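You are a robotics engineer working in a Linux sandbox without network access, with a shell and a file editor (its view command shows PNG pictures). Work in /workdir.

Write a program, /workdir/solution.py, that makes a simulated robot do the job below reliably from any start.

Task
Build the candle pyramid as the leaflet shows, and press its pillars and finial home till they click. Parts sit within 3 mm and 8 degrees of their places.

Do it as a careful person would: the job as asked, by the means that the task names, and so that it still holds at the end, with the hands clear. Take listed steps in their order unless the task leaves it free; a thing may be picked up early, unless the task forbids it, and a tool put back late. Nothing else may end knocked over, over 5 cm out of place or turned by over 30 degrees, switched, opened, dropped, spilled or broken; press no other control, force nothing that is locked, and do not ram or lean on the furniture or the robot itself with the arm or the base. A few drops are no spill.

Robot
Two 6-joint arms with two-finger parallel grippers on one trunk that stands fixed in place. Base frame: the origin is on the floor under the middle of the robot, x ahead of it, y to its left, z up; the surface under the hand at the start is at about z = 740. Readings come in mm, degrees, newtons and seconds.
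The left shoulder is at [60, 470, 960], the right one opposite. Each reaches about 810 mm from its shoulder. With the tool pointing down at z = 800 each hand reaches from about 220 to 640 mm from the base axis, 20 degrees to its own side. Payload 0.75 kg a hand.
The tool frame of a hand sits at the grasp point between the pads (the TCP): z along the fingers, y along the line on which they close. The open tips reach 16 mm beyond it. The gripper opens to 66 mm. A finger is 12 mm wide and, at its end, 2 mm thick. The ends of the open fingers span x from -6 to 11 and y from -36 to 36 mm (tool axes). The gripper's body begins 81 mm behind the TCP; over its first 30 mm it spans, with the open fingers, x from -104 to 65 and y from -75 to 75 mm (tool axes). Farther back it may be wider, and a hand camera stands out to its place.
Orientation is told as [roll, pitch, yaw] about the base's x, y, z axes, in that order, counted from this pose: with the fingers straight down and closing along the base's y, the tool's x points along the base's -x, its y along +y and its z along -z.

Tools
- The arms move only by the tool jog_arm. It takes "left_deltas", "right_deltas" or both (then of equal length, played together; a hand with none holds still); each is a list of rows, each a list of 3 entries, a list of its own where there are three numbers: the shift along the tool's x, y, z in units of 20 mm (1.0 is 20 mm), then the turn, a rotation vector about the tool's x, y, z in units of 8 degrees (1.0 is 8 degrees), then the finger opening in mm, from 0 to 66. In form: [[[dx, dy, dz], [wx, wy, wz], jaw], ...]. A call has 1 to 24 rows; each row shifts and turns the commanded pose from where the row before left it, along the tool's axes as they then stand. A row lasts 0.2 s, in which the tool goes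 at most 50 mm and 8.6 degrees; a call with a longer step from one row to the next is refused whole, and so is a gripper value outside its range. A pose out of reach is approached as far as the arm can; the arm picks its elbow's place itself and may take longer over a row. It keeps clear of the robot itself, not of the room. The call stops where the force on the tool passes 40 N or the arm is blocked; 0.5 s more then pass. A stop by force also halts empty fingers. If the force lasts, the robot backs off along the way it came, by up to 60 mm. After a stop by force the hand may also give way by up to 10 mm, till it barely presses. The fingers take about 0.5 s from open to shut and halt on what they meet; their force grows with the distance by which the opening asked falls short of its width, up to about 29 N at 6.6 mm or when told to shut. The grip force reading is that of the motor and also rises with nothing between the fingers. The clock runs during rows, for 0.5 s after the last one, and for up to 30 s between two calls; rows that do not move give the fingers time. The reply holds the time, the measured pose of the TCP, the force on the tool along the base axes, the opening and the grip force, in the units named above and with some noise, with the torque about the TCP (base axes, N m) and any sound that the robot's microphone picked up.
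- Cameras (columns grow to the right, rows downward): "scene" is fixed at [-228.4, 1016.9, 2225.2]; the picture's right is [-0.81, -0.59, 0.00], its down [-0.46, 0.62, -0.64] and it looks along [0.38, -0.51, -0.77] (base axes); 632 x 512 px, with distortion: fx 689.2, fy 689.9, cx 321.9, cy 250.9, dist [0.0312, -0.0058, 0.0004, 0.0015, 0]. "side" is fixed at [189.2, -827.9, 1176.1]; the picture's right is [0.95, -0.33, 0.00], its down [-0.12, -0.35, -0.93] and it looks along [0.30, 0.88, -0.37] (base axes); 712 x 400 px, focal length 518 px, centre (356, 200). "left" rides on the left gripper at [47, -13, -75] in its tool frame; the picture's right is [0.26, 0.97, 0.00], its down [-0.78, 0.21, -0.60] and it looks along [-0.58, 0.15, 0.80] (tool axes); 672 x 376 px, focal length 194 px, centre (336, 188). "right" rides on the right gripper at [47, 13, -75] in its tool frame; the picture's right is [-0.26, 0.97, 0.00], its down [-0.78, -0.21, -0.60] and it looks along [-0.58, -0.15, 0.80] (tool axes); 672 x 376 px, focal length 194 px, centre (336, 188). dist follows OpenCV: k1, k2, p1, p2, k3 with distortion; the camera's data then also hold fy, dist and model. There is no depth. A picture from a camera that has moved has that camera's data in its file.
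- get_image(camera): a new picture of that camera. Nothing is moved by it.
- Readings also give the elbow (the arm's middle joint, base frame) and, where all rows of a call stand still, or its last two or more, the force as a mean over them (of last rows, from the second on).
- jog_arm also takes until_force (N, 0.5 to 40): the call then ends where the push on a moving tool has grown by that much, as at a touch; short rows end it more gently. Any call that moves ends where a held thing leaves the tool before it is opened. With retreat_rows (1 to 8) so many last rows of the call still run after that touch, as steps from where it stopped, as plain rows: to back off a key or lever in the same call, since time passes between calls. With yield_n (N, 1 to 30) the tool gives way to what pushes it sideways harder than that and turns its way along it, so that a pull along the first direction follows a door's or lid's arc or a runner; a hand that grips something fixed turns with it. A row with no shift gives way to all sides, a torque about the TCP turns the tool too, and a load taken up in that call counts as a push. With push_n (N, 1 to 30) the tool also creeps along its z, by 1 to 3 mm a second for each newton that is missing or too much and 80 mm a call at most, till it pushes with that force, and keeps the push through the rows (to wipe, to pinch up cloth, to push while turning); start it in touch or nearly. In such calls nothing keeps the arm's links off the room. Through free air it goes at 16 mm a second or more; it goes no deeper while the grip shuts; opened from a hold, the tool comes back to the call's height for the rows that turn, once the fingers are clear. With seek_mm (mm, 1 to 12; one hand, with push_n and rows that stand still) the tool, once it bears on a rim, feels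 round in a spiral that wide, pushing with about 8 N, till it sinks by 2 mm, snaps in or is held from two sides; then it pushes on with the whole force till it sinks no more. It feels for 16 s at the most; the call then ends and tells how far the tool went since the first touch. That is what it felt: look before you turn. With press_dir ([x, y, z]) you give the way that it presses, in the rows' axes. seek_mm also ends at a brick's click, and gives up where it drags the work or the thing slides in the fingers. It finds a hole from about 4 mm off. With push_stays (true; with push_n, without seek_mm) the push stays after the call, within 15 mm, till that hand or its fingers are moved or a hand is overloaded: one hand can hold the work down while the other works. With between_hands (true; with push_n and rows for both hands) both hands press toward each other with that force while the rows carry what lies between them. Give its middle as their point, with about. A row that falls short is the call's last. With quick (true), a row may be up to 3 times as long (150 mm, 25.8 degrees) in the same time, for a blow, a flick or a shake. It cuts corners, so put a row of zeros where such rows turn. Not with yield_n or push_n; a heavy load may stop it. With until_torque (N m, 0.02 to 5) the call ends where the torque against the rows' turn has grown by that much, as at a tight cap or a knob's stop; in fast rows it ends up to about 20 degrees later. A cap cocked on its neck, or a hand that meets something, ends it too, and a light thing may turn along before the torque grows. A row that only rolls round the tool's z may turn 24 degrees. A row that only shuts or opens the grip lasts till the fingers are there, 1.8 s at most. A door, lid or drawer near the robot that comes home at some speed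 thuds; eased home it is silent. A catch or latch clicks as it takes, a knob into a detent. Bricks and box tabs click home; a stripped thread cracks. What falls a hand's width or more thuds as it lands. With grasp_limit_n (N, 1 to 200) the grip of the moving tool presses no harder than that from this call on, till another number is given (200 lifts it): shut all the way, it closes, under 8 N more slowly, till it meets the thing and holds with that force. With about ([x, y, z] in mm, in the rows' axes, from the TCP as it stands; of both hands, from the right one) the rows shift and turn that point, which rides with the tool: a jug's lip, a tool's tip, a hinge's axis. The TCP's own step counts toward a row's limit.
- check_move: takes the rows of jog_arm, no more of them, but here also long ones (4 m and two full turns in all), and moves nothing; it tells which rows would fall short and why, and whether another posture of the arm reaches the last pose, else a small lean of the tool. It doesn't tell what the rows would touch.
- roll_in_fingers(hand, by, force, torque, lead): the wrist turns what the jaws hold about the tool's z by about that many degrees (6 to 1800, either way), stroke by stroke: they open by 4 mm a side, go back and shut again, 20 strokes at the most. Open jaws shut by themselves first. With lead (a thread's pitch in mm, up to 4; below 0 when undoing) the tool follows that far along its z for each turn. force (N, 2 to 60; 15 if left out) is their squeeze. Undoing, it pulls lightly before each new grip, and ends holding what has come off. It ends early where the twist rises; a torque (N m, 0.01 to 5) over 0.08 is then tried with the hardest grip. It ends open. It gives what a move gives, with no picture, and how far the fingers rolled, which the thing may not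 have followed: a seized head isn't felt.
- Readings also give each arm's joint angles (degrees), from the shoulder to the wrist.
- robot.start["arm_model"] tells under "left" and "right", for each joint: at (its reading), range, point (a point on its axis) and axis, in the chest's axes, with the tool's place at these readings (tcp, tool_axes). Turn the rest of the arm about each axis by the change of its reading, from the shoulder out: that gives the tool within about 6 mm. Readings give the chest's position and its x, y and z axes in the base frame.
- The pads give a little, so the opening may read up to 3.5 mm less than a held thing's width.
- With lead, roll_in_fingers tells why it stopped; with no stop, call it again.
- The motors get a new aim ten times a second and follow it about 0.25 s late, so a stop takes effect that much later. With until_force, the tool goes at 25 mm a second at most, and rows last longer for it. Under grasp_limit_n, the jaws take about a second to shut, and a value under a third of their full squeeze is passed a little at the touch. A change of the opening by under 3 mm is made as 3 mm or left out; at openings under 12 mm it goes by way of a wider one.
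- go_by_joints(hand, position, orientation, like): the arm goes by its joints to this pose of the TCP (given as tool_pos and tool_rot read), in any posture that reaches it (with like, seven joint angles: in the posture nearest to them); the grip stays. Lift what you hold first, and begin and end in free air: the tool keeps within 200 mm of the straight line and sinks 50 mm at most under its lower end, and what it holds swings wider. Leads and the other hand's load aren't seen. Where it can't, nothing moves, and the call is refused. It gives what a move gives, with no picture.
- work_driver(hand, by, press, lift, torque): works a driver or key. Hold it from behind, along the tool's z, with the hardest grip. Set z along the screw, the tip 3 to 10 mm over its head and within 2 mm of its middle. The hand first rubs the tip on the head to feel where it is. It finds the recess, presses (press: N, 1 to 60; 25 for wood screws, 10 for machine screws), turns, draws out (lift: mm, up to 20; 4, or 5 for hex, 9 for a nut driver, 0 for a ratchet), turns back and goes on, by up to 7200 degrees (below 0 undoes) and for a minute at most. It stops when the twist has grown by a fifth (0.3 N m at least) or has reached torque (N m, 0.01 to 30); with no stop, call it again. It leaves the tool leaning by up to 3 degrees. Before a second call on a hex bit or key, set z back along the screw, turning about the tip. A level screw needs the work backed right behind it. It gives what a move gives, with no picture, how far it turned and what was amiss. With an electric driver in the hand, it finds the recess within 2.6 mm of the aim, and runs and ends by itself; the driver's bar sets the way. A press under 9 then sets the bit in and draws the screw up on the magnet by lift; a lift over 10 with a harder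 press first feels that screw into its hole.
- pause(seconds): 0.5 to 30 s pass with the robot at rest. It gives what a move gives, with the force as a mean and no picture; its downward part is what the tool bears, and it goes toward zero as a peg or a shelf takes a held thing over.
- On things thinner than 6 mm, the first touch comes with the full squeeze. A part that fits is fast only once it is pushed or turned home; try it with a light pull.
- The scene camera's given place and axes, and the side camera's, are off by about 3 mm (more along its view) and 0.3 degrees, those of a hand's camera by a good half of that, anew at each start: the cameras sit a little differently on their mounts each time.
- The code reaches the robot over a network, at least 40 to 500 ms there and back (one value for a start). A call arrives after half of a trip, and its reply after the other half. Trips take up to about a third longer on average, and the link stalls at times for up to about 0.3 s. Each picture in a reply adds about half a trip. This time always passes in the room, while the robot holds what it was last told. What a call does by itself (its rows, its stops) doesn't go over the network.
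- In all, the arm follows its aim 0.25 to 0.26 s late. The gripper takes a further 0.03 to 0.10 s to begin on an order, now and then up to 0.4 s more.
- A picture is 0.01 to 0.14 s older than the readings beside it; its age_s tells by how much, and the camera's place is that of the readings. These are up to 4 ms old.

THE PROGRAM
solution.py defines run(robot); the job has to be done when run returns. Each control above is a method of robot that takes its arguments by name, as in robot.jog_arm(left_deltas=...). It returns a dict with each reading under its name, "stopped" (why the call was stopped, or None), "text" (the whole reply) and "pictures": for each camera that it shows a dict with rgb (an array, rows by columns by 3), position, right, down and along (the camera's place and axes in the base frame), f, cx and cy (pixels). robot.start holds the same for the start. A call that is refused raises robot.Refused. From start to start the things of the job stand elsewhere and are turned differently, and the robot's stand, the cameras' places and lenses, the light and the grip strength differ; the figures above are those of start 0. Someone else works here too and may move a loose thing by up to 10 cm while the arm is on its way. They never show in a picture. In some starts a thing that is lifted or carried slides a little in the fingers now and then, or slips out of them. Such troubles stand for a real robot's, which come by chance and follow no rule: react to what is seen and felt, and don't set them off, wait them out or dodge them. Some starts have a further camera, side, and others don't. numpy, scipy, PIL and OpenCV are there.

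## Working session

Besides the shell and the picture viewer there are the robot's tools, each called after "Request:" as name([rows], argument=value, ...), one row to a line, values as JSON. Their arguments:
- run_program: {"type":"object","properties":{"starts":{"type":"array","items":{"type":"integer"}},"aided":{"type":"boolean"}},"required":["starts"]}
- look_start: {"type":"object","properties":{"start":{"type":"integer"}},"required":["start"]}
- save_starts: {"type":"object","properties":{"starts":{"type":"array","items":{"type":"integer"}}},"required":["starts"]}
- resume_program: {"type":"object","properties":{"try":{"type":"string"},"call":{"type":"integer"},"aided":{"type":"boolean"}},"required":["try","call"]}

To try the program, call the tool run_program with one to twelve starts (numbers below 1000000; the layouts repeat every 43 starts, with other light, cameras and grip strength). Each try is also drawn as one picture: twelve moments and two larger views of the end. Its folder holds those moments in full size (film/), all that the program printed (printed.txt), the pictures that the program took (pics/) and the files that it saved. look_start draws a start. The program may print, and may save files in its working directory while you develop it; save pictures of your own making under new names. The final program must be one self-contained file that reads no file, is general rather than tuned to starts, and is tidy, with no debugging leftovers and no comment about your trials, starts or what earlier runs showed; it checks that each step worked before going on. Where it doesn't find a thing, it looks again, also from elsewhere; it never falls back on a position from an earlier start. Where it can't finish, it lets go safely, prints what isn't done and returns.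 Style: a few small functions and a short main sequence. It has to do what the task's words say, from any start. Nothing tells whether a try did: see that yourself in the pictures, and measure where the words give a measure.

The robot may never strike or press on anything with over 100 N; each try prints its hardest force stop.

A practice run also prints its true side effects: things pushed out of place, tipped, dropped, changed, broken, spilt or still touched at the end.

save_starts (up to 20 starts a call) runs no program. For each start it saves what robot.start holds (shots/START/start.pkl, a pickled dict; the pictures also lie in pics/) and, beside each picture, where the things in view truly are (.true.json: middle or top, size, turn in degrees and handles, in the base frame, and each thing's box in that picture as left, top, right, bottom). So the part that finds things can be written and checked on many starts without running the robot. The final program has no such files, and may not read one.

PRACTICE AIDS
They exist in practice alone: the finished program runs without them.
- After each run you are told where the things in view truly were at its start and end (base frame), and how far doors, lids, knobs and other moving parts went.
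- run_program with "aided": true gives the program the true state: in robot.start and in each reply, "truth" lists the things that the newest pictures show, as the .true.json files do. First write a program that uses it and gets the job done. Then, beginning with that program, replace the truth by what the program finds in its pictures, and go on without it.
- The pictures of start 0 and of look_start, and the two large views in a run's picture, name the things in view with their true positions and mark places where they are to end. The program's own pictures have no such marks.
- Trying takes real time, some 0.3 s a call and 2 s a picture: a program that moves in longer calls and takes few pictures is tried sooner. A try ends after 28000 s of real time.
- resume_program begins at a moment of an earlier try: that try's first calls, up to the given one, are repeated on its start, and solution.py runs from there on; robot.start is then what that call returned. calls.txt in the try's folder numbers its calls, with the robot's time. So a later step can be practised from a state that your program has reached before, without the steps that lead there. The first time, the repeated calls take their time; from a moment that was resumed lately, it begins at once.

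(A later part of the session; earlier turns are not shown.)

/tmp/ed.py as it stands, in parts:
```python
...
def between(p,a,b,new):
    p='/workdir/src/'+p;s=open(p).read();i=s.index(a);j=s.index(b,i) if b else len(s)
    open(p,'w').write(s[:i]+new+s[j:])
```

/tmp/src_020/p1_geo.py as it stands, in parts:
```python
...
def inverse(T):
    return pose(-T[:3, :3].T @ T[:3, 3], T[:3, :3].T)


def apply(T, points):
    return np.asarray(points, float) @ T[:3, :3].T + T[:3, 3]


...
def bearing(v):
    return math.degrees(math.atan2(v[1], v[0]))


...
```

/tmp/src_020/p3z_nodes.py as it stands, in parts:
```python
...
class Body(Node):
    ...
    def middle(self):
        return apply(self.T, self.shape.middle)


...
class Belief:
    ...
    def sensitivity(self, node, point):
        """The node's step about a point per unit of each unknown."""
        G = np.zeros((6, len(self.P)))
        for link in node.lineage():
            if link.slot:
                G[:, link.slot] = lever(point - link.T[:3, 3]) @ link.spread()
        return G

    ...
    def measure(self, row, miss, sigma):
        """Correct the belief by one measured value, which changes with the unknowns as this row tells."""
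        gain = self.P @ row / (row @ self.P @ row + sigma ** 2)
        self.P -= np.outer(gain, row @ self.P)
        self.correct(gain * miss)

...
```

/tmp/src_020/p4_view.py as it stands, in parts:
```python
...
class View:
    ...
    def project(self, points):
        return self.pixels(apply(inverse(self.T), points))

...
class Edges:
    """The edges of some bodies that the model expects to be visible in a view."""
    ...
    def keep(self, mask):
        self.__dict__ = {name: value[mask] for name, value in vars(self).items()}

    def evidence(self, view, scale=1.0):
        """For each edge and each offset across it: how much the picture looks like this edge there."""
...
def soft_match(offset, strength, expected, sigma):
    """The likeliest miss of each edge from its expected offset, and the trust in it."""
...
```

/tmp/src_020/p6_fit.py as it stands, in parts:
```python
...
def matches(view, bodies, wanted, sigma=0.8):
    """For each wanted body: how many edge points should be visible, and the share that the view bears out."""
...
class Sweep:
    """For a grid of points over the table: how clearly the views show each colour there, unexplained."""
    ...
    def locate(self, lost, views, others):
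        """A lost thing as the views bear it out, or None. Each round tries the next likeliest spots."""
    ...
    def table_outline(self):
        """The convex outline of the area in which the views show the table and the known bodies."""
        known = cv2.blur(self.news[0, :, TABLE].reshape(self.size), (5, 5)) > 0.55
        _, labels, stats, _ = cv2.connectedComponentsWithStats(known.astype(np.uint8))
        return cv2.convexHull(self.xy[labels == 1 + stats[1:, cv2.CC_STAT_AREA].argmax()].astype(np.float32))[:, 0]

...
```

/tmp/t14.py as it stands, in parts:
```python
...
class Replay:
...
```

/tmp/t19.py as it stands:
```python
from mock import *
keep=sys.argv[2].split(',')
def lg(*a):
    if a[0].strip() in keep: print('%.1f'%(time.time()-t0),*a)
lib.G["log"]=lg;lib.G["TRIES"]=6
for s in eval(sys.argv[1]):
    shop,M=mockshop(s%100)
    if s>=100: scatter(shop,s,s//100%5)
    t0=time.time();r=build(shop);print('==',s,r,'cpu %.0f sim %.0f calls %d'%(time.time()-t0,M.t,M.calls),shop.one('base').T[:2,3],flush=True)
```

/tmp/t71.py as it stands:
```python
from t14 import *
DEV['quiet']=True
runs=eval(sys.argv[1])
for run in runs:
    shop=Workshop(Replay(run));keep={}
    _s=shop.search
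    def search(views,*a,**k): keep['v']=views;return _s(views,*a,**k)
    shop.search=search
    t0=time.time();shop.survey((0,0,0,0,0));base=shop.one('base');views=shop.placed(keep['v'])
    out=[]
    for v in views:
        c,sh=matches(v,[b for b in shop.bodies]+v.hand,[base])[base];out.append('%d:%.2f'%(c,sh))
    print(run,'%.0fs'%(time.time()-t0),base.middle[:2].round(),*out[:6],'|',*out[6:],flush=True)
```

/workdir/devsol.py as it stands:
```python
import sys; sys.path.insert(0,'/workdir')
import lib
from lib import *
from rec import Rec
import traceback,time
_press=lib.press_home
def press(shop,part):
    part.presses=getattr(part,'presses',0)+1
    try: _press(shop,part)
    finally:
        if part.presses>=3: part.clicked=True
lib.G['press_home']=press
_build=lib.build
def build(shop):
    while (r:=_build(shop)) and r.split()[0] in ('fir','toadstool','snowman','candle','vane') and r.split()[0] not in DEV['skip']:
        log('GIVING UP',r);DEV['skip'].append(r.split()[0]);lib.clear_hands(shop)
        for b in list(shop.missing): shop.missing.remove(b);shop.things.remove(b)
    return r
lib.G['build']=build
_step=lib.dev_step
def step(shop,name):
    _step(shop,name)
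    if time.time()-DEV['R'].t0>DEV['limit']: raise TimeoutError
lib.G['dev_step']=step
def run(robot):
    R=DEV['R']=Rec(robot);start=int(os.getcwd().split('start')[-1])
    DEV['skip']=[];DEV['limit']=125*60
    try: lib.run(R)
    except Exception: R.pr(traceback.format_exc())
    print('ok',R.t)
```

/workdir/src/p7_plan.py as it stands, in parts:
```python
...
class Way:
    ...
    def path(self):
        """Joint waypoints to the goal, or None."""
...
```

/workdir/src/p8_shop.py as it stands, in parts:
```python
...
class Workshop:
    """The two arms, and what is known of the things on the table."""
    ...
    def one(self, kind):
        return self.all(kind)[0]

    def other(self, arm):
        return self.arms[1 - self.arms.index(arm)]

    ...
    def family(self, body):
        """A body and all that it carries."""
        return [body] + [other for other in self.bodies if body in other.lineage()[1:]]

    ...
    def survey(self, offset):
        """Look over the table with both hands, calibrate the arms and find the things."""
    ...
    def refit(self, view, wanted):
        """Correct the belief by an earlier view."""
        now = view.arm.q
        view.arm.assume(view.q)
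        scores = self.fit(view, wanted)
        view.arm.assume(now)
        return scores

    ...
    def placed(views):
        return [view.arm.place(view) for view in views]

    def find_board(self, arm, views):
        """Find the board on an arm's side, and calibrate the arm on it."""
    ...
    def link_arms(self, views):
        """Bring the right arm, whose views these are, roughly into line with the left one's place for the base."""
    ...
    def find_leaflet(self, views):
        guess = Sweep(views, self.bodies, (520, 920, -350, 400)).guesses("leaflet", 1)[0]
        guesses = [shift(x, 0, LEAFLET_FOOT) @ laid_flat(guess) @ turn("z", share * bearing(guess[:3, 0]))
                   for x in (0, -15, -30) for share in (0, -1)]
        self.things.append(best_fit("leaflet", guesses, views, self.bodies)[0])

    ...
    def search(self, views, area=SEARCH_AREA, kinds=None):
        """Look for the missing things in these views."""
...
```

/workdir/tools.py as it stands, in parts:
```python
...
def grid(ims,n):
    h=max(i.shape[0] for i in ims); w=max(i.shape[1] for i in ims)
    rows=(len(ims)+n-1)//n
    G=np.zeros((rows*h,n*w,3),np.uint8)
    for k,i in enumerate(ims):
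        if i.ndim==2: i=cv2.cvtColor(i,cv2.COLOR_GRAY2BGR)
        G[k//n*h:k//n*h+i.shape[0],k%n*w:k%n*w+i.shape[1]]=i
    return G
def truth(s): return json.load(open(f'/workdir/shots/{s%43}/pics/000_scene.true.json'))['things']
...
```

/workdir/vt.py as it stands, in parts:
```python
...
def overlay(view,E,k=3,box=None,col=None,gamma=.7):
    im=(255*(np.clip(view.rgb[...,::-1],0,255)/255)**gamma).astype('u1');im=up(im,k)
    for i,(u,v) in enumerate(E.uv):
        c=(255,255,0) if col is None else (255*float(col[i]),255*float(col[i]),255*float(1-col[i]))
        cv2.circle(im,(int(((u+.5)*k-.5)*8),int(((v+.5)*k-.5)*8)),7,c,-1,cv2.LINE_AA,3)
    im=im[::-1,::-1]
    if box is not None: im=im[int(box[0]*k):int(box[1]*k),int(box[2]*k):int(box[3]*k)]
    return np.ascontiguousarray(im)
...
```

```bash
cd /workdir; export OMP_NUM_THREADS=1 OPENBLAS_NUM_THREADS=1; cat src/p6_fit.py | sed -n 1,300p; cd /tmp; sed "s/DEV\['quiet'\]=True/DEV['quiet']=False/" t71.py > t71v.py; python3 t71v.py "['020_start431','020_start440']" | grep -v "^stand\|^found [^b]" | cut -c1-200
```

```text
# ---------------------------------------------------------------- fitting the model to pictures

def shape_errors(body, points, eye, camera):
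    """The covariance of the error in a body's step that comes from its shape being a little unlike the model's.

    Distance and tilt toward the camera suffer most. Each look at a part in the camera's own hand would repeat
    that error, so such a look tells little more than where in the picture the part's foot is.
    """
    own, radius = body.parent is camera.parent and not body.kind.endswith("finger"), body.shape.radius
    foot = apply(body.T, UP * body.shape.low[:, 2].min())
    pivot = points[np.argsort(np.linalg.norm(points - foot, axis=1))[:6 if own else None]].mean(0)
    distance, along = np.linalg.norm(pivot - eye), np.outer(unit(pivot - eye), unit(pivot - eye))
    error = 0.08 + 0.0006 * distance + 0.001 * radius
    doubt = 1.2 if own else 0.2 if isinstance(body.lineage()[-1], Body) else 0.5
    C = np.zeros((6, 6))
    C[:3, :3] = error ** 2 * np.eye(3) + (doubt * distance / radius) ** 2 * along
    C[3:, 3:] = np.degrees(1 / radius) ** 2 * (error ** 2 * np.eye(3) + (3 * doubt) ** 2 * (np.eye(3) - along))
    M = lever(body.middle - pivot)
    return M @ C @ M.T


def normal_equations(J, miss, trust, sigma, errors):
    """Information on a body's step from its edges, capped by what its shape's errors allow."""
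    weight = trust / np.maximum(sigma, 0.9) ** 2
    H, g = (J.T * weight) @ J, (J.T * weight) @ miss
    cap = np.linalg.inv(np.eye(6) + H @ errors)
    return cap @ H, cap @ g


def usable_edges(view, bodies, wanted):
    """The wanted bodies' edges; of the fingers only the ends, whose shape is known well."""
    edges = Edges(view, bodies, [bodies.index(body) for body in wanted])
    for body in wanted:
        if body.kind.endswith("finger"):
            edges.keep((edges.body != bodies.index(body)) | (apply(inverse(body.T), edges.points)[:, 2] > -22))
    return edges


def refine(belief, view, camera, bodies, wanted):
    """Correct all estimated poses till the wanted bodies' edges match the view."""
    total, H = np.zeros(len(belief.P)), 0 * belief.P
    for shrink in (1.0, 0.45, 0.2, 0.09, 0.04):
        view.T = camera.T
        edges = usable_edges(view, bodies, wanted)
        sigma, groups = np.zeros(len(edges.uv)), []
        for i in np.unique(edges.body):
            body, rows = bodies[i], edges.body == i
            G = belief.sensitivity(body, body.middle) - belief.sensitivity(camera, body.middle)
            J = edges.jacobian(view, body.middle)[rows]
            sigma[rows] = np.clip(1.3 * shrink * np.sqrt((J @ (G @ belief.P @ G.T) * J).sum(1).mean()), 0.8, 16)
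            groups.append((rows, G, J, shape_errors(body, edges.points[rows], view.T[:3, 3], camera)))
        if not groups:
            return
        offset, strength = edges.evidence(view, np.maximum(sigma / 3, 1))
        step = np.zeros(len(total))
        for narrow in (1.0, 0.8, 0.65, 0.5):
            H, g = 0 * belief.P, 0 * total
            for rows, G, J, errors in groups:
                width = np.maximum(narrow * sigma[rows], 0.7)
                miss, trust = soft_match(offset[rows], strength[rows], J @ (G @ step), width)
                A, b = normal_equations(J, miss, trust, width, errors)
                H, g = H + G.T @ A @ G, g + G.T @ b
            step += np.linalg.solve(np.eye(len(g)) + belief.P @ H, belief.P @ g - total - step)
        belief.correct(step)
        total += step
        if sigma.max() < 1.2 and shrink < 1:
            break
    P = np.linalg.solve(np.eye(len(H)) + belief.P @ H, belief.P)
    belief.P, view.T = (P + P.T) / 2, camera.T


def matches(view, bodies, wanted, sigma=0.8):
    """For each wanted body: how many edge points should be visible, and the share that the view bears out."""
    edges = usable_edges(view, bodies, wanted)
    if not len(edges.uv):
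        return {body: (0, 0.0) for body in wanted}
    trust = soft_match(*edges.evidence(view), np.zeros(len(edges.uv)), sigma)[1]
    rows = {body: edges.body == bodies.index(body) for body in wanted}
    return {body: (own.sum(), trust[own].sum() / max(own.sum(), 1)) for body, own in rows.items()}


def fit_alone(body, views, others, sigmas=(3.0, 1.6, 0.9)):
    """Fit one body to several views whose poses are taken as true; returns the share of edges borne out."""
    prior = np.diag(1 / np.array([3, 3, 1.5, 5, 5, 7]) ** 2)
    for sigma in sigmas:
        edges = [(Edges(view, [body] + others + view.hand, [0]), view) for view in views]
        parts = [(*e.evidence(view), e.jacobian(view, body.middle)) for e, view in edges if len(e.uv)]
        if not parts:
            return 0.0
        offset, strength, J = (np.concatenate(column) for column in zip(*parts))
        step = np.zeros(6)
        for width in np.geomspace(sigma, max(sigma / 2, 0.7), 5):
            miss, trust = soft_match(offset, strength, J @ step, width)
            step += np.linalg.solve((J.T * trust) @ J + prior, (J.T * trust) @ miss - prior @ step)
        body.local = nudged(body.local @ shift(*body.shape.middle), step) @ shift(*-body.shape.middle)
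    return trust.sum() / (len(trust) + 10)


# ---------------------------------------------------------------- searching the table

SUPPORTS = {"left board": 8.0, "right board": 8.0, "base": DISC}
CELL, LEVEL = 4.0, 7.0
SEARCH_AREA = (200, 740, -660, 640)
RESTS = {
    "base": [UP], "left board": [UP], "right board": [UP], "leaflet": [UP],
    "turntable": [UP, (0.38, 0, 0.92)], "hub": [UP, (0.25, 0, 0.97)], "yoke": [UP],
    "fir": [UP, (1, 0, -0.14)], "toadstool": [UP, (1, 0, 0.21)], "snowman": [UP, (1, 0, -0.1)],
    "finial": [UP, (1, 0, 0)], "candle": [UP, (1, 0, 0)], "pillar": [(1, 0, 0)], "spindle": [(1, 0, 0.09)],
    "vane": [(0.16, 0.99, 0), (0, 0.83, -0.55), (0.16, -0.99, 0.02), (0, -0.9, 0.4), (-0.12, -0.68, 0.72)],
}
PERIODS = {"base": 180, "turntable": 120, "hub": 60}
TWINS = {"vane": shift(0, 0, 21) @ turn("x", 180), "finial": shift(0, 0, 44) @ turn("x", 180),
         "candle": shift(0, 0, 67) @ turn("x", 180), "pillar": shift(0, 0, 127) @ turn("x", 180)}
GOOD_FIT = 0.45
SQUARED = ("left board", "right board", "leaflet")


def floor_heights(bodies, xy):
    """The height of the table, a board or the base's disc at these places."""
    heights = np.full(len(xy), TABLE_Z)
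    for body in bodies:
        if body.kind in SUPPORTS:
            T, (normals, offsets) = body.T, body.shape.planes[0]
            over = ((xy - T[:2, 3]) @ T[:2, :2] @ normals[2:, :2].T < offsets[2:]).all(1)
            heights[over] = TABLE_Z + SUPPORTS[body.kind]
    return heights


def resting_poses(kind, step=10):
    """The poses in which a thing may rest on the plane z = 0, with its middle over the origin."""
    shape, poses = SHAPES[kind], []
    for up in RESTS[kind]:
        T = pose(np.zeros(3), Rotation.align_vectors([UP], [up])[0].as_matrix())
        T = shift(*-apply(T, shape.middle)[:2], -apply(T, shape.vertices)[:, 2].min()) @ T
        upright = np.array_equal(up, UP)
        yaws = range(-15, 16, 3) if kind in SQUARED else [0] if upright and kind != "yoke" else range(0, 360, step)
        poses += [turn("z", yaw) @ T for yaw in yaws]
    return poses


class Sweep:
    """For a grid of points over the table: how clearly the views show each colour there, unexplained."""

    def __init__(self, views, bodies, area=SEARCH_AREA, levels=9):
        self.xy = np.moveaxis(np.mgrid[area[0]:area[1]:CELL, area[2]:area[3]:CELL], 0, -1)
        self.size = self.xy.shape[:2]
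        self.allowed = np.ones(self.size, bool)
        self.floor = floor_heights(bodies, self.xy.reshape(-1, 2))
        ground = np.c_[self.xy.reshape(-1, 2), self.floor].astype(np.float32)
        self.news, weights = np.zeros((levels, len(ground), BLACK + 1), np.float32), np.full((levels, len(ground)), 0.3)
        for view in views:
            fit, painted = COLOUR_FIT[view.code.ravel()], view.paint(bodies).reshape(-1, 1)
            expected = np.maximum(np.take_along_axis(fit, painted, 1), (painted == WOOD) * fit[:, BLADE:BLADE + 1])
            news, free = fit - expected, (view.paint(view.hand).ravel() == TABLE) & (painted[:, 0] <= WOOD)
            news[:, TABLE] = expected[:, 0]
            for level in range(levels):
                points = apply(inverse(view.T), ground + UP * LEVEL * (level + 0.5))
                uv = view.pixels(points)
                seen = np.flatnonzero(view.inside(uv) & (points[:, 2] > 20))
                pixel = np.round(uv[seen]).astype(int) @ [1, view.size[0]]
                weight = free[pixel] * np.minimum(300 ** 2 / (points[seen] ** 2).sum(1), 1.5)
                self.news[level, seen] += news[pixel] * weight[:, None].astype(np.float32)
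                weights[level, seen] += weight
        self.news /= weights[..., None]

    def erase(self, body):
        """Take the evidence around a body as explained."""
        cells = np.round((apply(body.T, body.shape.skin(CELL)[0])[:, :2] - self.xy[0, 0]) / CELL).astype(int)
        taken = np.zeros(self.size, np.uint8)
        taken[tuple(np.clip(cells, 0, np.array(self.size) - 1).T)] = 1
        self.news[:, cv2.dilate(taken, np.ones((3, 3))).ravel() > 0, TABLE + 1:] = 0

    def locate(self, lost, views, others):
        """A lost thing as the views bear it out, or None. Each round tries the next likeliest spots."""
        kind, shape, tried = lost.kind, lost.shape, []
        for count in (4, 8, 6, 6, 6, 6, 6):
            guesses = [T for T in self.guesses(kind, count) if not any(alike(kind, T, other) for other in tried)]
            tried += guesses
            body, score = best_fit(kind, guesses + [lost.T] * (count == 4), views, others)
            if score > 0.3 and kind in TWINS:
                body, score = better_twin(body, score, views, others)
            if score > (0.3 if kind in SUPPORTS else GOOD_FIT):
                self.erase(body)
                return body
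            for T in tried if count > 4 else ():
                self.allowed &= np.linalg.norm(self.xy - apply(T, shape.middle)[:2], axis=-1) > 12 + shape.radius / 4
        return None

    def table_outline(self):
        """The convex outline of the area in which the views show the table and the known bodies."""
        known = cv2.blur(self.news[0, :, TABLE].reshape(self.size), (5, 5)) > 0.55
        _, labels, stats, _ = cv2.connectedComponentsWithStats(known.astype(np.uint8))
        return cv2.convexHull(self.xy[labels == 1 + stats[1:, cv2.CC_STAT_AREA].argmax()].astype(np.float32))[:, 0]

    def guesses(self, kind, count):
        """The best few resting poses of a thing, with its middle over an allowed cell."""
        shape = SHAPES[kind]
        points, colours = shape.skin(shape.radius / 9)
        used, colours = np.unique(colours, return_inverse=True)
        news = self.news[..., used].reshape(len(self.news), *self.size, -1)
        width = int(min(np.median(np.ptp(shape.vertices, axis=0)), 60) / CELL) | 1
        around = np.array([cv2.blur(np.maximum(level, 0), (2 * width + 1,) * 2) for level in news])
        news = news - 0.6 * around.reshape(news.shape)
        news[:, [0, -1]] = news[:, :, [0, -1]] = 0
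        news = news.reshape(len(news), -1, len(used))
        window = (int(shape.radius / CELL) | 1,) * 2
        main = cv2.blur(news[..., np.bincount(colours).argmax()].max(0).reshape(self.size), window) * self.allowed
        cells = np.argsort((0.6 * cv2.dilate(main, np.ones(window)) - main - 10 * self.allowed).ravel())[:1500]
        found = []
        for T in resting_poses(kind):
            at = apply(T, points)
            pick = np.flatnonzero(at[:, 2] < LEVEL * len(news))
            pick = pick[::len(pick) // 90 + 1]
            spots = np.stack(np.divmod(cells, self.size[1]), -1)[:, None] + np.round(at[pick, :2] / CELL).astype(int)
            index = np.clip(spots, 0, np.array(self.size) - 1) @ [self.size[1], 1]
            score = news[(at[pick, 2] / LEVEL).astype(int), index, colours[pick]].mean(1)
            found += [(score[k], cells[k], T) for k in np.argsort(-score)[:count * 4]]
        best = []
        for _, cell, T in sorted(found, key=lambda guess: -guess[0])[:300]:
            T = shift(*self.xy.reshape(-1, 2)[cell], self.floor[cell]) @ T
            if len(best) < count and not any(alike(kind, T, other) for other in best):
                best.append(T)
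        return best


def depth_inside(outline, xy):
    """How far points lie inside a convex outline."""
    inward = unit(np.roll(outline, -1, 0) - outline)[:, ::-1] * [-1, 1]
    return (xy @ inward.T - (inward * outline).sum(1)).min(-1)


def alike(kind, A, B):
    """Whether two poses of a thing are so close that a fit would bring them together."""
    shape = SHAPES[kind]
    apart = np.linalg.norm(apply(A, shape.middle) - apply(B, shape.middle))
    axes = (0, 2) if kind == "vane" else (2,)
    return apart < 8 + shape.radius / 4 and all(angle_between(A[:3, k], B[:3, k]) < 28 for k in axes)


def best_views(views, point, count):
    """The views that show a point best."""
    def worth(view):
        around = view.project(point + 12 * np.vstack([np.eye(3), -np.eye(3)]))
        free = view.inside(around, 4) & (view.cast(around, view.hand)[1] < 0)
        return free.mean() / np.linalg.norm(point - view.T[:3, 3]) * (apply(inverse(view.T), point)[2] > 0)
    ranked = sorted(((worth(view), k) for k, view in enumerate(views)), reverse=True)
    return [views[k] for value, k in ranked[:count] if value > 0.3 * ranked[0][0]]


def colour_share(body, views, others, rival=None):
    """The share of a body's visible surface (outside a rival) that has its colour, which no other body accounts for."""
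    points = apply(body.T, body.shape.skin(body.shape.radius / (25 if rival else 10))[0])
    if rival:
        points = points[rival.shape.gaps(apply(inverse(rival.T), points)) > 2.5]
    total, count = 0.0, 5
    for view in views:
        uv = view.project(points)
        uv = uv[view.inside(uv)]
        _, owner, colour, _ = view.cast(uv, [body] + others + view.hand)
        uv, colour = uv[owner == 0], colour[owner == 0]
        total += (view.agreement(uv, colour) - 0.7 * view.agreement(uv, view.cast(uv, others)[2])).sum()
        count += len(uv)
    return total / count


def best_yaw(body, views):
    """The turn about its own axis at which a body's cups, sockets or slots show best."""
    points, colours = body.shape.skin(2.5)
    detail = colours != np.bincount(colours).argmax()

    def shown(yaw):
        at = apply(body.T @ turn("z", yaw), points[detail])
        return sum(view.agreement(view.project(at), colours[detail]).sum() for view in views)
    return max(range(-PERIODS[body.kind] // 2, PERIODS[body.kind] // 2, 3), key=shown)


def best_fit(kind, guesses, views, others):
    """Fit each guessed pose to the views; returns the best body and its score."""
    best = (None, -1.0)
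    for T in guesses:
        body = Body(kind, T)
        chosen = best_views(views, body.middle, 4)
        score = fit_alone(body, chosen, others)
        if kind in PERIODS:
            body.local = body.local @ turn("z", best_yaw(body, chosen))
            score = fit_alone(body, chosen, others)
        score = math.sqrt(score * max(colour_share(body, chosen, others), 0))
        if kind not in SQUARED and apply(body.T, body.shape.vertices)[:, 2].min() < TABLE_Z - 8:
            score = 0.0
        best = max(best, (body, score), key=lambda fit: fit[1])
    return best


def better_twin(body, score, views, others, margin=0.0):
    """A fitted body and its score, or the same the other way round where the views favour that."""
    twin, twin_score = best_fit(body.kind, [body.T @ TWINS[body.kind]], views, others)
    chosen = best_views(views, body.middle, 4)
    gain = twin_score - score + colour_share(twin, chosen, others, body) - colour_share(body, chosen, others, twin)
    log("  twin", body.kind, round(score, 2), round(twin_score, 2), round(gain, 2))  #dev
    return (twin, twin_score) if gain > margin else (body, score)
right board [0.54, 0.57, 0.67, 0.61, 0.64, 0.57]
left board [0.68, 0.6, 0.58, 0.65, 0.64, 0.53]
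found base [597. -15. 756.] [ 0.01 -0.01  1.  ]
link [-29.6   -3.57  -0.89]
  twin vane 0.67 0.58 -1.26
  twin finial 0.69 0.56 -0.37
020_start431 17s [599. -20.] 381:0.10 412:0.14 570:0.13 394:0.17 220:0.33 210:0.42 | 301:0.72 408:0.72 454:0.74 252:0.74 213:0.61 195:0.55
right board [0.63, 0.58, 0.57, 0.53, 0.45, 0.49]
left board [0.55, 0.49, 0.63, 0.72, 0.72, 0.64]
found base [561.  70. 756.] [-0.   -0.01  1.  ]
link [-1.89 -1.45  1.89]
  twin vane 0.78 0.67 -0.97
  twin vane 0.51 0.52 -1.13
  twin finial 0.67 0.58 -0.56
020_start440 13s [561.  63.] 185:0.51 332:0.43 332:0.58 96:0.75 196:0.38 157:0.35 | 514:0.52 445:0.53 613:0.50 473:0.53 241:0.55 233:0.53
```

```bash
cd /tmp; export OMP_NUM_THREADS=1 OPENBLAS_NUM_THREADS=1; cat t14.py | head -30; cat > t73.py <<'EOF'
from t14 import *
from vt import *
run=sys.argv[1]
shop=Workshop(Replay(run));keep={}
def sc(views,tag):
    base=shop.one('base');board=shop.one('right board');out=[]
    for v in shop.placed(views):
        m=matches(v,list(shop.bodies)+v.hand,[base,board]);out.append('%.2f/%.2f'%(m[base][1],m[board][1]))
    print(tag,*out,base.middle.round(1),round(bearing(base.T[:3,0]),1),board.T[:3,3].round(1),round(bearing(board.T[:3,0]),1),[a.linkage.offsets for a in shop.arms],[a.stand.T[:3,3] for a in shop.arms])
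def dr(views):
    ims=[]
    for v in shop.placed(views)[:4]:
        B=list(shop.bodies)+v.hand;E=Edges(v,B,[i for i,b in enumerate(B) if b.kind in('base','right board','left board')])
        ims.append(overlay(v,E,1.2,None,np.ones(len(E.uv)),.7))
    return ims
_l=shop.link_arms
def link(views):
    keep['v']=views;sc(views,'before');_l(views);sc(views,'after');keep['im']=dr(views)
shop.link_arms=link
shop.survey((0,0,0,0,0));sc(keep['v'],'end')
cv2.imwrite('/workdir/v/a.png',grid(keep['im'],2))
EOF
python3 t73.py 020_start431 | grep -v "^stand\|^found [^b]\|twin"
```

```text
from t1 import *
import lib
class Replay:
    def __init__(s,run):
        s.start,S=survey_data(run);s.S=list(S);s.first=True
    def jog_arm(s,**k):
        h='left' if 'left_deltas' in k else 'right'
        return s.S[0][1] if s.S[0][0]==h else s.start|dict(stopped=None,text='')
    def get_image(s,camera): return dict(pictures={camera:s.S.pop(0)[2]})
def shop_of(s,run=None):
    shop=Workshop(Replay(run or f'009_start{s}'));shop.survey((0,0,0,0,0));return shop
if __name__=='__main__':
  DEV['quiet']=True
  for s in eval(sys.argv[1]):
    t0=time.time();shop=shop_of(s);o=[]
    for b in shop.bodies:
        if b.parent is None and b.kind in LOOSE_KINDS:
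            tr=[x for x in truth(s) if x['name'].endswith(b.kind)];e=min([np.linalg.norm(x['centre'][:2]-b.middle[:2]) for x in tr]+[99])
            o.append('%s e%.0f'%(b.kind[:4],e)+(' %s'%b.T[2,:3].round(2) if b.kind=='vane' else ' t%.0f'%angle_between(b.T[:3,2],UP)))
    print(s,'%.1fs'%(time.time()-t0),[b.kind for b in shop.missing],*o)
    for a in shop.arms:a.robot=None
    pickle.dump(shop,open(f'/tmp/shop{s}.pkl','wb'))
right board [0.54, 0.57, 0.67, 0.61, 0.64, 0.57]
left board [0.68, 0.6, 0.58, 0.65, 0.64, 0.53]
found base [597. -15. 756.] [ 0.01 -0.01  1.  ]
before 0.07/0.51 0.07/0.59 0.06/0.70 0.08/0.63 0.16/0.65 0.21/0.59 [595.9 -19.  755.3] -2.8 [ 560.8 -339.   748. ] 1.7 [array([ 0.7 ,  0.05,  0.26, -0.6 , -0.71,  0.93]), array([ 0.06, -0.17, -0.29,  3.4 , -2.75,  1.6 ])] [array([  58.15, -465.81,  962.02]), array([ 60.97, 468.78, 964.4 ])]
link [-29.6   -3.57  -0.89]
after 0.08/0.51 0.08/0.58 0.08/0.70 0.11/0.63 0.21/0.64 0.28/0.59 [597.3 -20.8 755.3] -2.5 [ 563.8 -341.   748. ] 0.8 [array([ 0.04,  0.07,  0.26, -0.6 , -0.71,  0.95]), array([ 0.31, -0.13, -0.29,  3.42, -2.78,  1.56])] [array([  59.26, -460.13,  962.07]), array([ 59.44, 463.53, 964.43])]
end 0.10/0.59 0.14/0.67 0.13/0.74 0.17/0.69 0.33/0.68 0.42/0.66 [598.8 -20.4 755.3] -2.0 [ 568.2 -341.4  748. ] -0.1 [array([-0.66,  0.02,  0.37, -0.58, -0.9 ,  0.89]), array([ 0.69, -0.09, -0.27,  3.43, -2.83,  1.53])] [array([  61.5 , -452.94,  962.58]), array([ 56.47, 458.69, 964.59])]
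```

View /workdir/v/a.png

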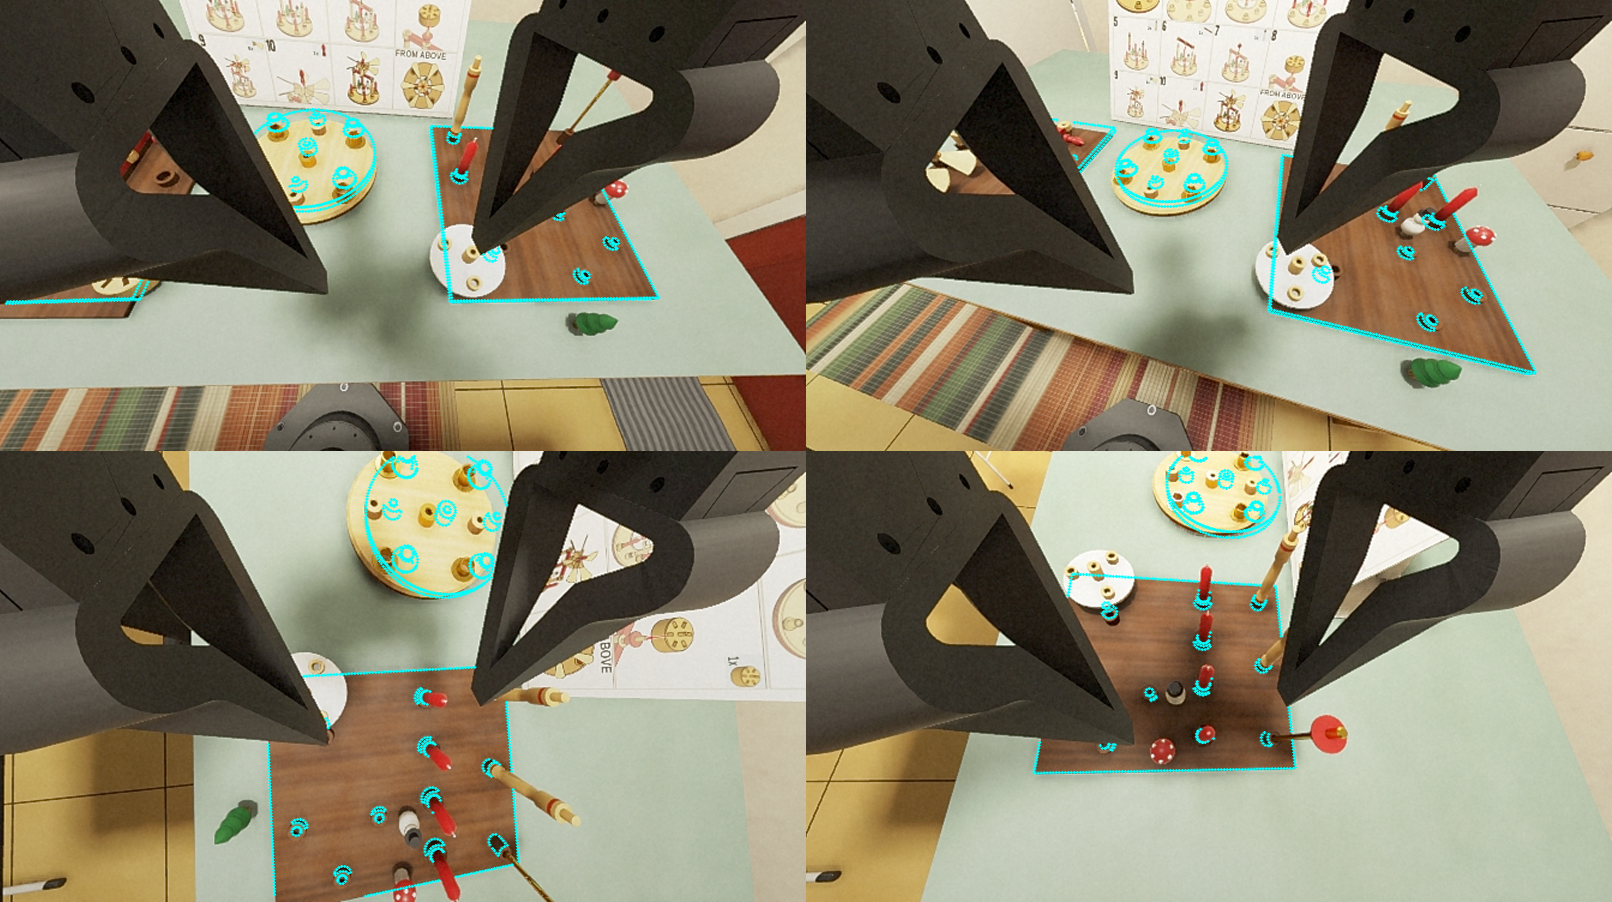

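```bash
cd /workdir; export OMP_NUM_THREADS=1 OPENBLAS_NUM_THREADS=1; python3 - <<'EOF'
import sys; sys.path.insert(0,'/tmp')
from ed import *
between('p8_shop.py','''        for arm in self.arms:
            self.find_board(''','''        self.find_leaflet(''','''        for arm in self.arms:
            self.find_board(arm, [view for view in views if view.arm is arm])
        self.outline = Sweep(self.placed(views), self.bodies, (100, 900, -900, 900), 1).table_outline()
        self.link_arms(*([view for view in views if view.arm is arm] for arm in self.arms))
        for view in views[::-1]:
            self.refit(view, self.family(self.one(self.other(view.arm).side + " board")))
''')
between('p8_shop.py','    def link_arms(','    def find_leaflet(','''    def link_arms(self, right_views, left_views):
        """Find the base with each arm, and bring the two arms into line by it."""
        base, board, others = self.one("base"), self.one("right board"), self.bodies
        self.search(left_views, (200, 800, -300, 340), ["base"])
        if base in self.missing:
            return
        for view in left_views[::-1]:
            self.refit(view, [base])
        x, y, _ = base.middle
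        sweep = Sweep(self.placed(right_views), others, (x - 170, x + 170, y - 170, y + 170))
        sweep.allowed = np.linalg.norm(sweep.xy - (x, y), axis=-1) < 55
        if found := sweep.locate(base, right_views, others):
            on_board = apply(inverse(board.T), found.middle)
            log("link", found.middle - base.middle)  #dev
            for k in (0, 1):
                row = self.belief.sensitivity(base, base.middle) - self.belief.sensitivity(board, base.middle)
                self.belief.measure(row[k], (apply(board.T, on_board) - base.middle)[k], 3)
        for view in right_views[::-1]:
            self.refit(view, [base])

''')
EOF
cd /tmp; sed -i "s/c,sh=matches(v,\[b for b in shop.bodies\]+v.hand,\[base\])\[base\];out.append('%d:%.2f'%(c,sh))/ob=shop.one(shop.other(v.arm).side+' board');m=matches(v,[b for b in shop.bodies]+v.hand,[base,ob]);out.append('%.2f\/%.2f'%(m[base][1],m[ob][1]))/" t71.py
(timeout 560 python3 t71.py "['020_start%d'%s for s in range(430,436)]+['019_start%d'%s for s in (389,396,398,401,405,409)]" > s1.txt 2>&1 & timeout 560 python3 t71.py "['020_start%d'%s for s in range(436,442)]+['019_start%d'%s for s in (410,414,417,422,424,428)]" > s2.txt 2>&1; wait); cut -c1-200 s1.txt s2.txt
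```

```text
020_start430 16s [577.  40.] 0.69/0.52 0.71/0.42 0.75/0.00 0.57/0.00 0.54/0.35 0.49/0.33 | 0.71/0.58 0.73/0.65 0.69/0.00 0.71/0.72 0.63/0.45 0.64/0.40
020_start431 14s [581. -28.] 0.75/0.77 0.76/0.68 0.72/0.00 0.62/0.00 0.64/0.40 0.60/0.46 | 0.72/0.00 0.72/0.63 0.74/0.00 0.75/0.00 0.64/0.43 0.56/0.37
020_start432 11s [542.  73.] 0.70/0.00 0.69/0.69 0.76/0.00 0.70/0.00 0.50/0.33 0.55/0.30 | 0.74/0.48 0.75/0.70 0.71/0.00 0.73/0.00 0.68/0.49 0.66/0.52
020_start433 16s [498.  33.] 0.76/0.48 0.73/0.00 0.72/0.00 0.65/0.00 0.63/0.53 0.61/0.51 | 0.67/0.41 0.69/0.47 0.64/0.00 0.69/0.00 0.59/0.38 0.57/0.36
020_start434 12s [488. 122.] 0.74/0.00 0.75/0.00 0.81/0.00 0.00/0.00 0.55/0.40 0.62/0.34 | 0.63/0.38 0.68/0.55 0.50/0.00 0.66/0.00 0.64/0.41 0.59/0.43
020_start435 14s [554.  44.] 0.65/0.00 0.66/0.43 0.69/0.00 0.58/0.00 0.46/0.29 0.45/0.25 | 0.74/0.67 0.73/0.67 0.70/0.00 0.72/0.74 0.69/0.47 0.69/0.47
019_start389 15s [542.  74.] 0.68/0.00 0.69/0.60 0.75/0.00 0.69/0.00 0.48/0.31 0.50/0.24 | 0.72/0.26 0.76/0.74 0.72/0.00 0.73/0.00 0.69/0.51 0.66/0.51
019_start396 15s [555.  50.] 0.67/0.41 0.68/0.26 0.74/0.00 0.63/0.00 0.48/0.26 0.46/0.31 | 0.65/0.64 0.68/0.53 0.63/0.00 0.66/0.65 0.58/0.37 0.57/0.37
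019_start398 13s [535.  47.] 0.75/0.35 0.74/0.56 0.72/0.00 0.70/0.00 0.58/0.40 0.61/0.41 | 0.75/0.56 0.75/0.63 0.74/0.00 0.73/0.00 0.69/0.54 0.68/0.45
019_start401 10s [539.  41.] 0.61/0.00 0.64/0.41 0.69/0.00 0.59/0.00 0.43/0.22 0.41/0.20 | 0.69/0.60 0.70/0.63 0.61/0.00 0.70/0.71 0.60/0.44 0.59/0.38
019_start405 13s [553. -48.] 0.74/0.60 0.77/0.67 0.71/0.00 0.66/0.00 0.66/0.43 0.63/0.44 | 0.69/0.47 0.69/0.39 0.74/0.00 0.75/0.00 0.60/0.32 0.57/0.32
019_start409 14s [603. -14.] 0.73/0.73 0.74/0.69 0.71/0.00 0.59/0.00 0.62/0.45 0.56/0.36 | 0.71/0.00 0.73/0.66 0.77/0.00 0.76/0.00 0.65/0.45 0.62/0.44
020_start436 13s [558. -54.] 0.72/0.34 0.72/0.63 0.63/0.00 0.58/0.00 0.57/0.37 0.54/0.31 | 0.74/0.00 0.75/0.67 0.77/0.00 0.78/0.00 0.65/0.44 0.63/0.49
020_start437 12s [482. 101.] 0.00/0.00 0.73/0.00 0.71/0.00 0.71/0.00 0.56/0.46 0.60/0.45 | 0.73/0.57 0.75/0.71 0.61/0.76 0.72/0.74 0.72/0.53 0.71/0.56
020_start438 13s [488. -28.] 0.72/0.63 0.74/0.65 0.71/0.00 0.63/0.00 0.59/0.32 0.57/0.34 | 0.78/0.46 0.77/0.56 0.75/0.00 0.74/0.00 0.70/0.53 0.68/0.44
020_start439 14s [554.  49.] 0.64/0.38 0.68/0.14 0.74/0.00 0.61/0.00 0.44/0.25 0.45/0.19 | 0.66/0.63 0.69/0.52 0.64/0.00 0.66/0.70 0.57/0.34 0.57/0.38
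020_start440 13s [561.  64.] 0.53/0.00 0.43/0.70 0.58/0.00 0.75/0.00 0.37/0.30 0.35/0.28 | 0.51/0.61 0.53/0.66 0.50/0.00 0.53/0.00 0.56/0.52 0.54/0.48
020_start441 16s [535.  47.] 0.73/0.00 0.70/0.58 0.72/0.00 0.70/0.00 0.54/0.37 0.52/0.28 | 0.70/0.44 0.72/0.69 0.66/0.00 0.70/0.00 0.67/0.48 0.59/0.44
019_start410 10s [523. 123.] 0.70/0.00 0.72/0.00 0.81/0.00 0.74/0.00 0.60/0.38 0.56/0.37 | 0.72/0.58 0.73/0.69 0.61/0.74 0.72/0.71 0.71/0.49 0.67/0.55
019_start414 14s [544. -33.] 0.72/0.62 0.72/0.68 0.59/0.00 0.55/0.00 0.57/0.35 0.57/0.34 | 0.60/0.07 0.64/0.48 0.66/0.00 0.73/0.00 0.53/0.31 0.49/0.29
019_start417 11s [578.  59.] 0.73/0.51 0.75/0.69 0.77/0.00 0.64/0.00 0.61/0.42 0.56/0.47 | 0.73/0.48 0.75/0.62 0.71/0.00 0.72/0.58 0.69/0.47 0.63/0.48
019_start422 15s [502. 100.] 0.72/0.00 0.69/0.00 0.74/0.00 0.75/0.00 0.48/0.25 0.49/0.30 | 0.76/0.73 0.75/0.69 0.66/0.75 0.74/0.77 0.73/0.57 0.71/0.58
019_start424 13s [581.   3.] 0.73/0.59 0.75/0.72 0.75/0.00 0.64/0.00 0.64/0.49 0.59/0.42 | 0.71/0.21 0.74/0.67 0.74/0.00 0.75/0.00 0.65/0.45 0.60/0.43
019_start428 13s [510. -50.] 0.73/0.71 0.76/0.75 0.70/0.00 0.66/0.00 0.68/0.43 0.61/0.48 | 0.74/0.59 0.74/0.72 0.76/0.00 0.80/0.00 0.69/0.44 0.62/0.43
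```

```bash
cd /tmp; export OMP_NUM_THREADS=1 OPENBLAS_NUM_THREADS=1; cat > t73.py <<'EOF'
from t14 import *
from vt import *
run=sys.argv[1]
shop=Workshop(Replay(run));keep={}
_s=shop.search
def search(views,*a,**k): keep['v']=views;return _s(views,*a,**k)
shop.search=search
shop.survey((0,0,0,0,0));base=shop.one('base');print(base.middle,bearing(base.T[:3,0]),[x for x in truth(int(run.split('start')[1])%43) if 'base' in x['name']])
ims=[]
for v in [shop.placed(keep['v'])[k] for k in (1,2,7,8)]:
    B=list(shop.bodies)+v.hand;E=Edges(v,B,[i for i,b in enumerate(B) if b.kind in('base',)])
    c=v.project(base.middle[None])[0].round().astype(int);y0=int(np.clip(c[1]-80,0,216));x0=int(np.clip(c[0]-100,0,472))
    ims.append(overlay(v,E,3.5,(y0,y0+160,x0,x0+200),np.clip(1.5*soft_match(*E.evidence(v),np.zeros(len(E.uv)),.8)[1],0,1),.9))
cv2.imwrite('/workdir/v/a.png',grid(ims,2))
EOF
python3 t73.py 020_start440 | grep -v "^stand\|^found [^b]\|twin"; W=150 /tmp/lf 020 440 0 120 "STEP\|TROUBLE\|found base\|moved? base.*YES"
```

```text
right board [0.63, 0.58, 0.57, 0.53, 0.45, 0.49]
left board [0.55, 0.49, 0.63, 0.72, 0.72, 0.64]
found base [561.  70. 756.] [-0.   -0.01  1.  ]
link [  9.23 -21.71   1.81]
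[560.76  63.57 755.33] 15.656287542269643 [{'name': 'pyramid base', 'centre': [555.0, 65.0, 755.0], 'size': [196.0, 196.0, 31.0], 'yaw': -84.0, 'tilt': 0, 'foot_top_z': [740.0, 771.0], 'box': [319, 226, 417, 293]}]
25 found base [561. 70. 756.] [-0. -0.01 1.]
25 STEP the base
27 moved? base 746.0 0.33 -> 0.67 YES [0.06 0.12 -0.01 0.03 0.04 79.83]
27 TROUBLE the base out of reach
29 STEP the base
39 STEP turntable 1
62 STEP fir 1
83 STEP toadstool 1
102 STEP snowman 1
```

View /workdir/v/a.png

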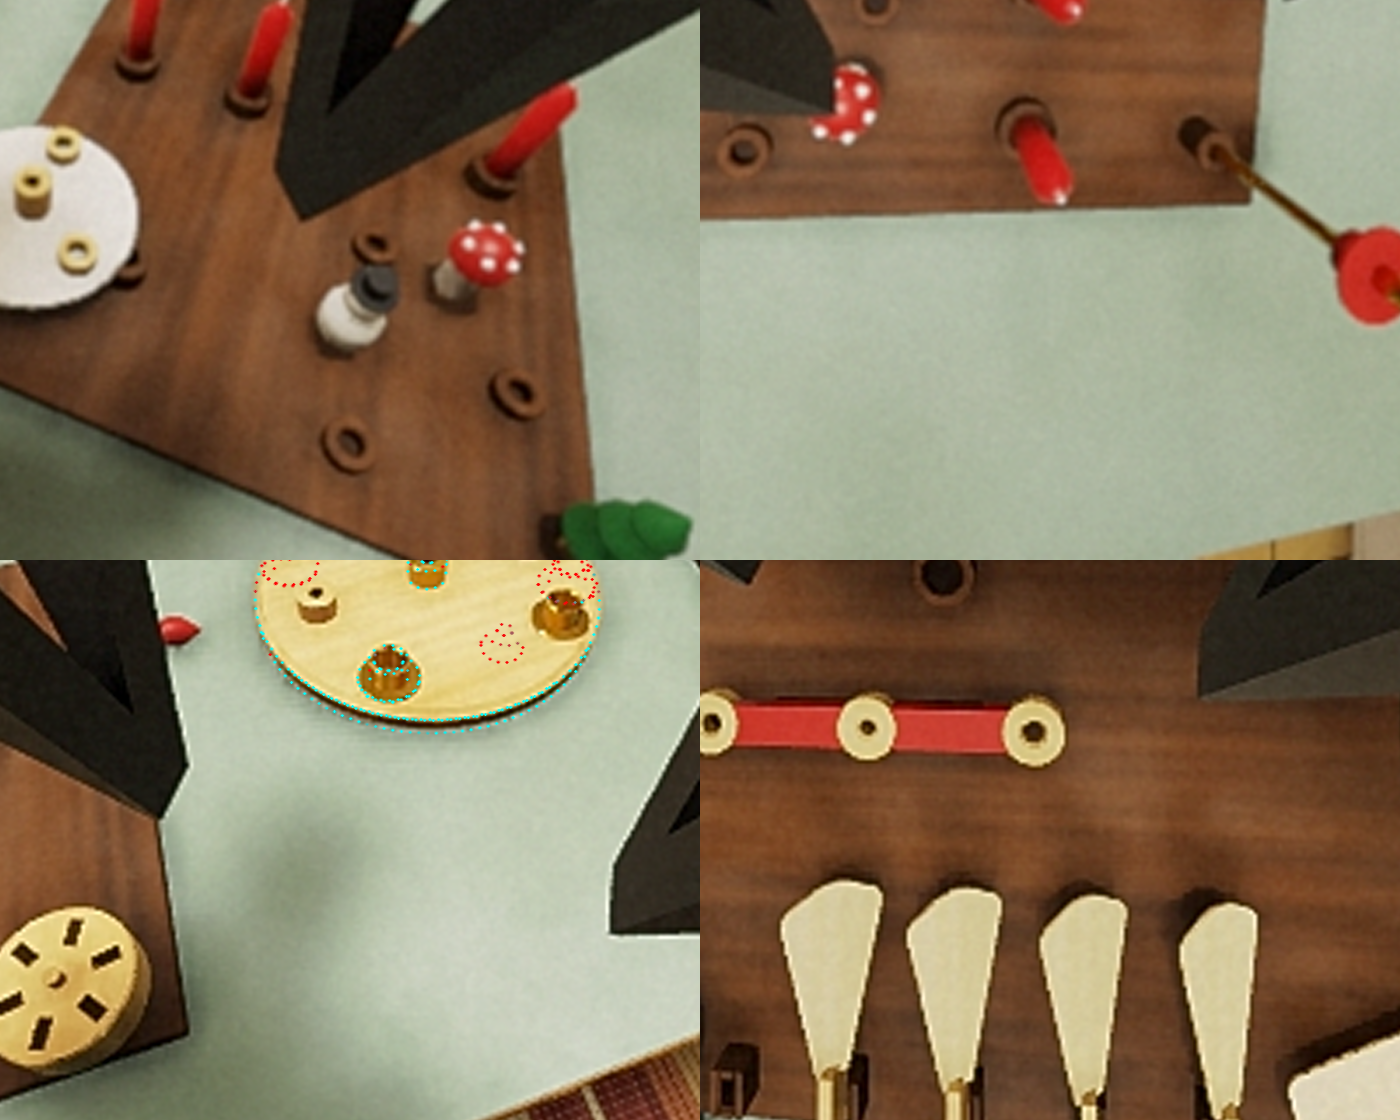

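```bash
cd /workdir; sed -i 's/part.presses>=3/part.presses>=5/' devsol.py; cp devsol.py solution.py; rm -rf /tmp/src_024; cp -r src /tmp/src_024; export OMP_NUM_THREADS=1; python3 build.py /tmp/final.py && python3 -c "
import importlib.util as u;s=u.spec_from_file_location('f','/tmp/final.py');m=u.module_from_spec(s);s.loader.exec_module(m);print('ok')"; cd /tmp; timeout 200 python3 t19.py "[19]" "TROUBLE,rotor,handier,onward" | cut -c1-80; df -h /workdir | tail -1
```

```text
ok
36.4   onward right 1.36 (1.6, array([66.  , -4.65,  7.21]), array([-0.  ,  0.77
37.3   onward left 1.6 (10, array([ 0.,  0., -9.]), array([-0.  , -0.81,  0.59])
38.4   onward right 2.33 (5, array([10. ,  0. , 12.5]), array([ 0.17,  0.  , -0.
46.8   onward right 1.36 (1.6, array([66.  , -4.65,  7.21]), array([-0.  ,  0.77
47.6   onward left 1.6 (10, array([ 0.,  0., -9.]), array([-0.  , -0.81,  0.59])
48.6   onward right 2.71 (5, array([10. ,  0. , 12.5]), array([ 0.17,  0.  , -0.
52.9   onward right 1.82 (10, array([ 0.,  0., -9.]), array([-0.  , -0.81,  0.59
53.9   onward left 0.03 (1.6, array([66.  , -4.65,  7.21]), array([-0.21,  0.76,
54.9   onward right 3.28 (5, array([10. ,  0. , 12.5]), array([-0.1 ,  0.  , -0.
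== 19 None cpu 59 sim 869 calls 388 [407.97 -41.97]
/dev/vda        252G   15G   67G  19% /
```

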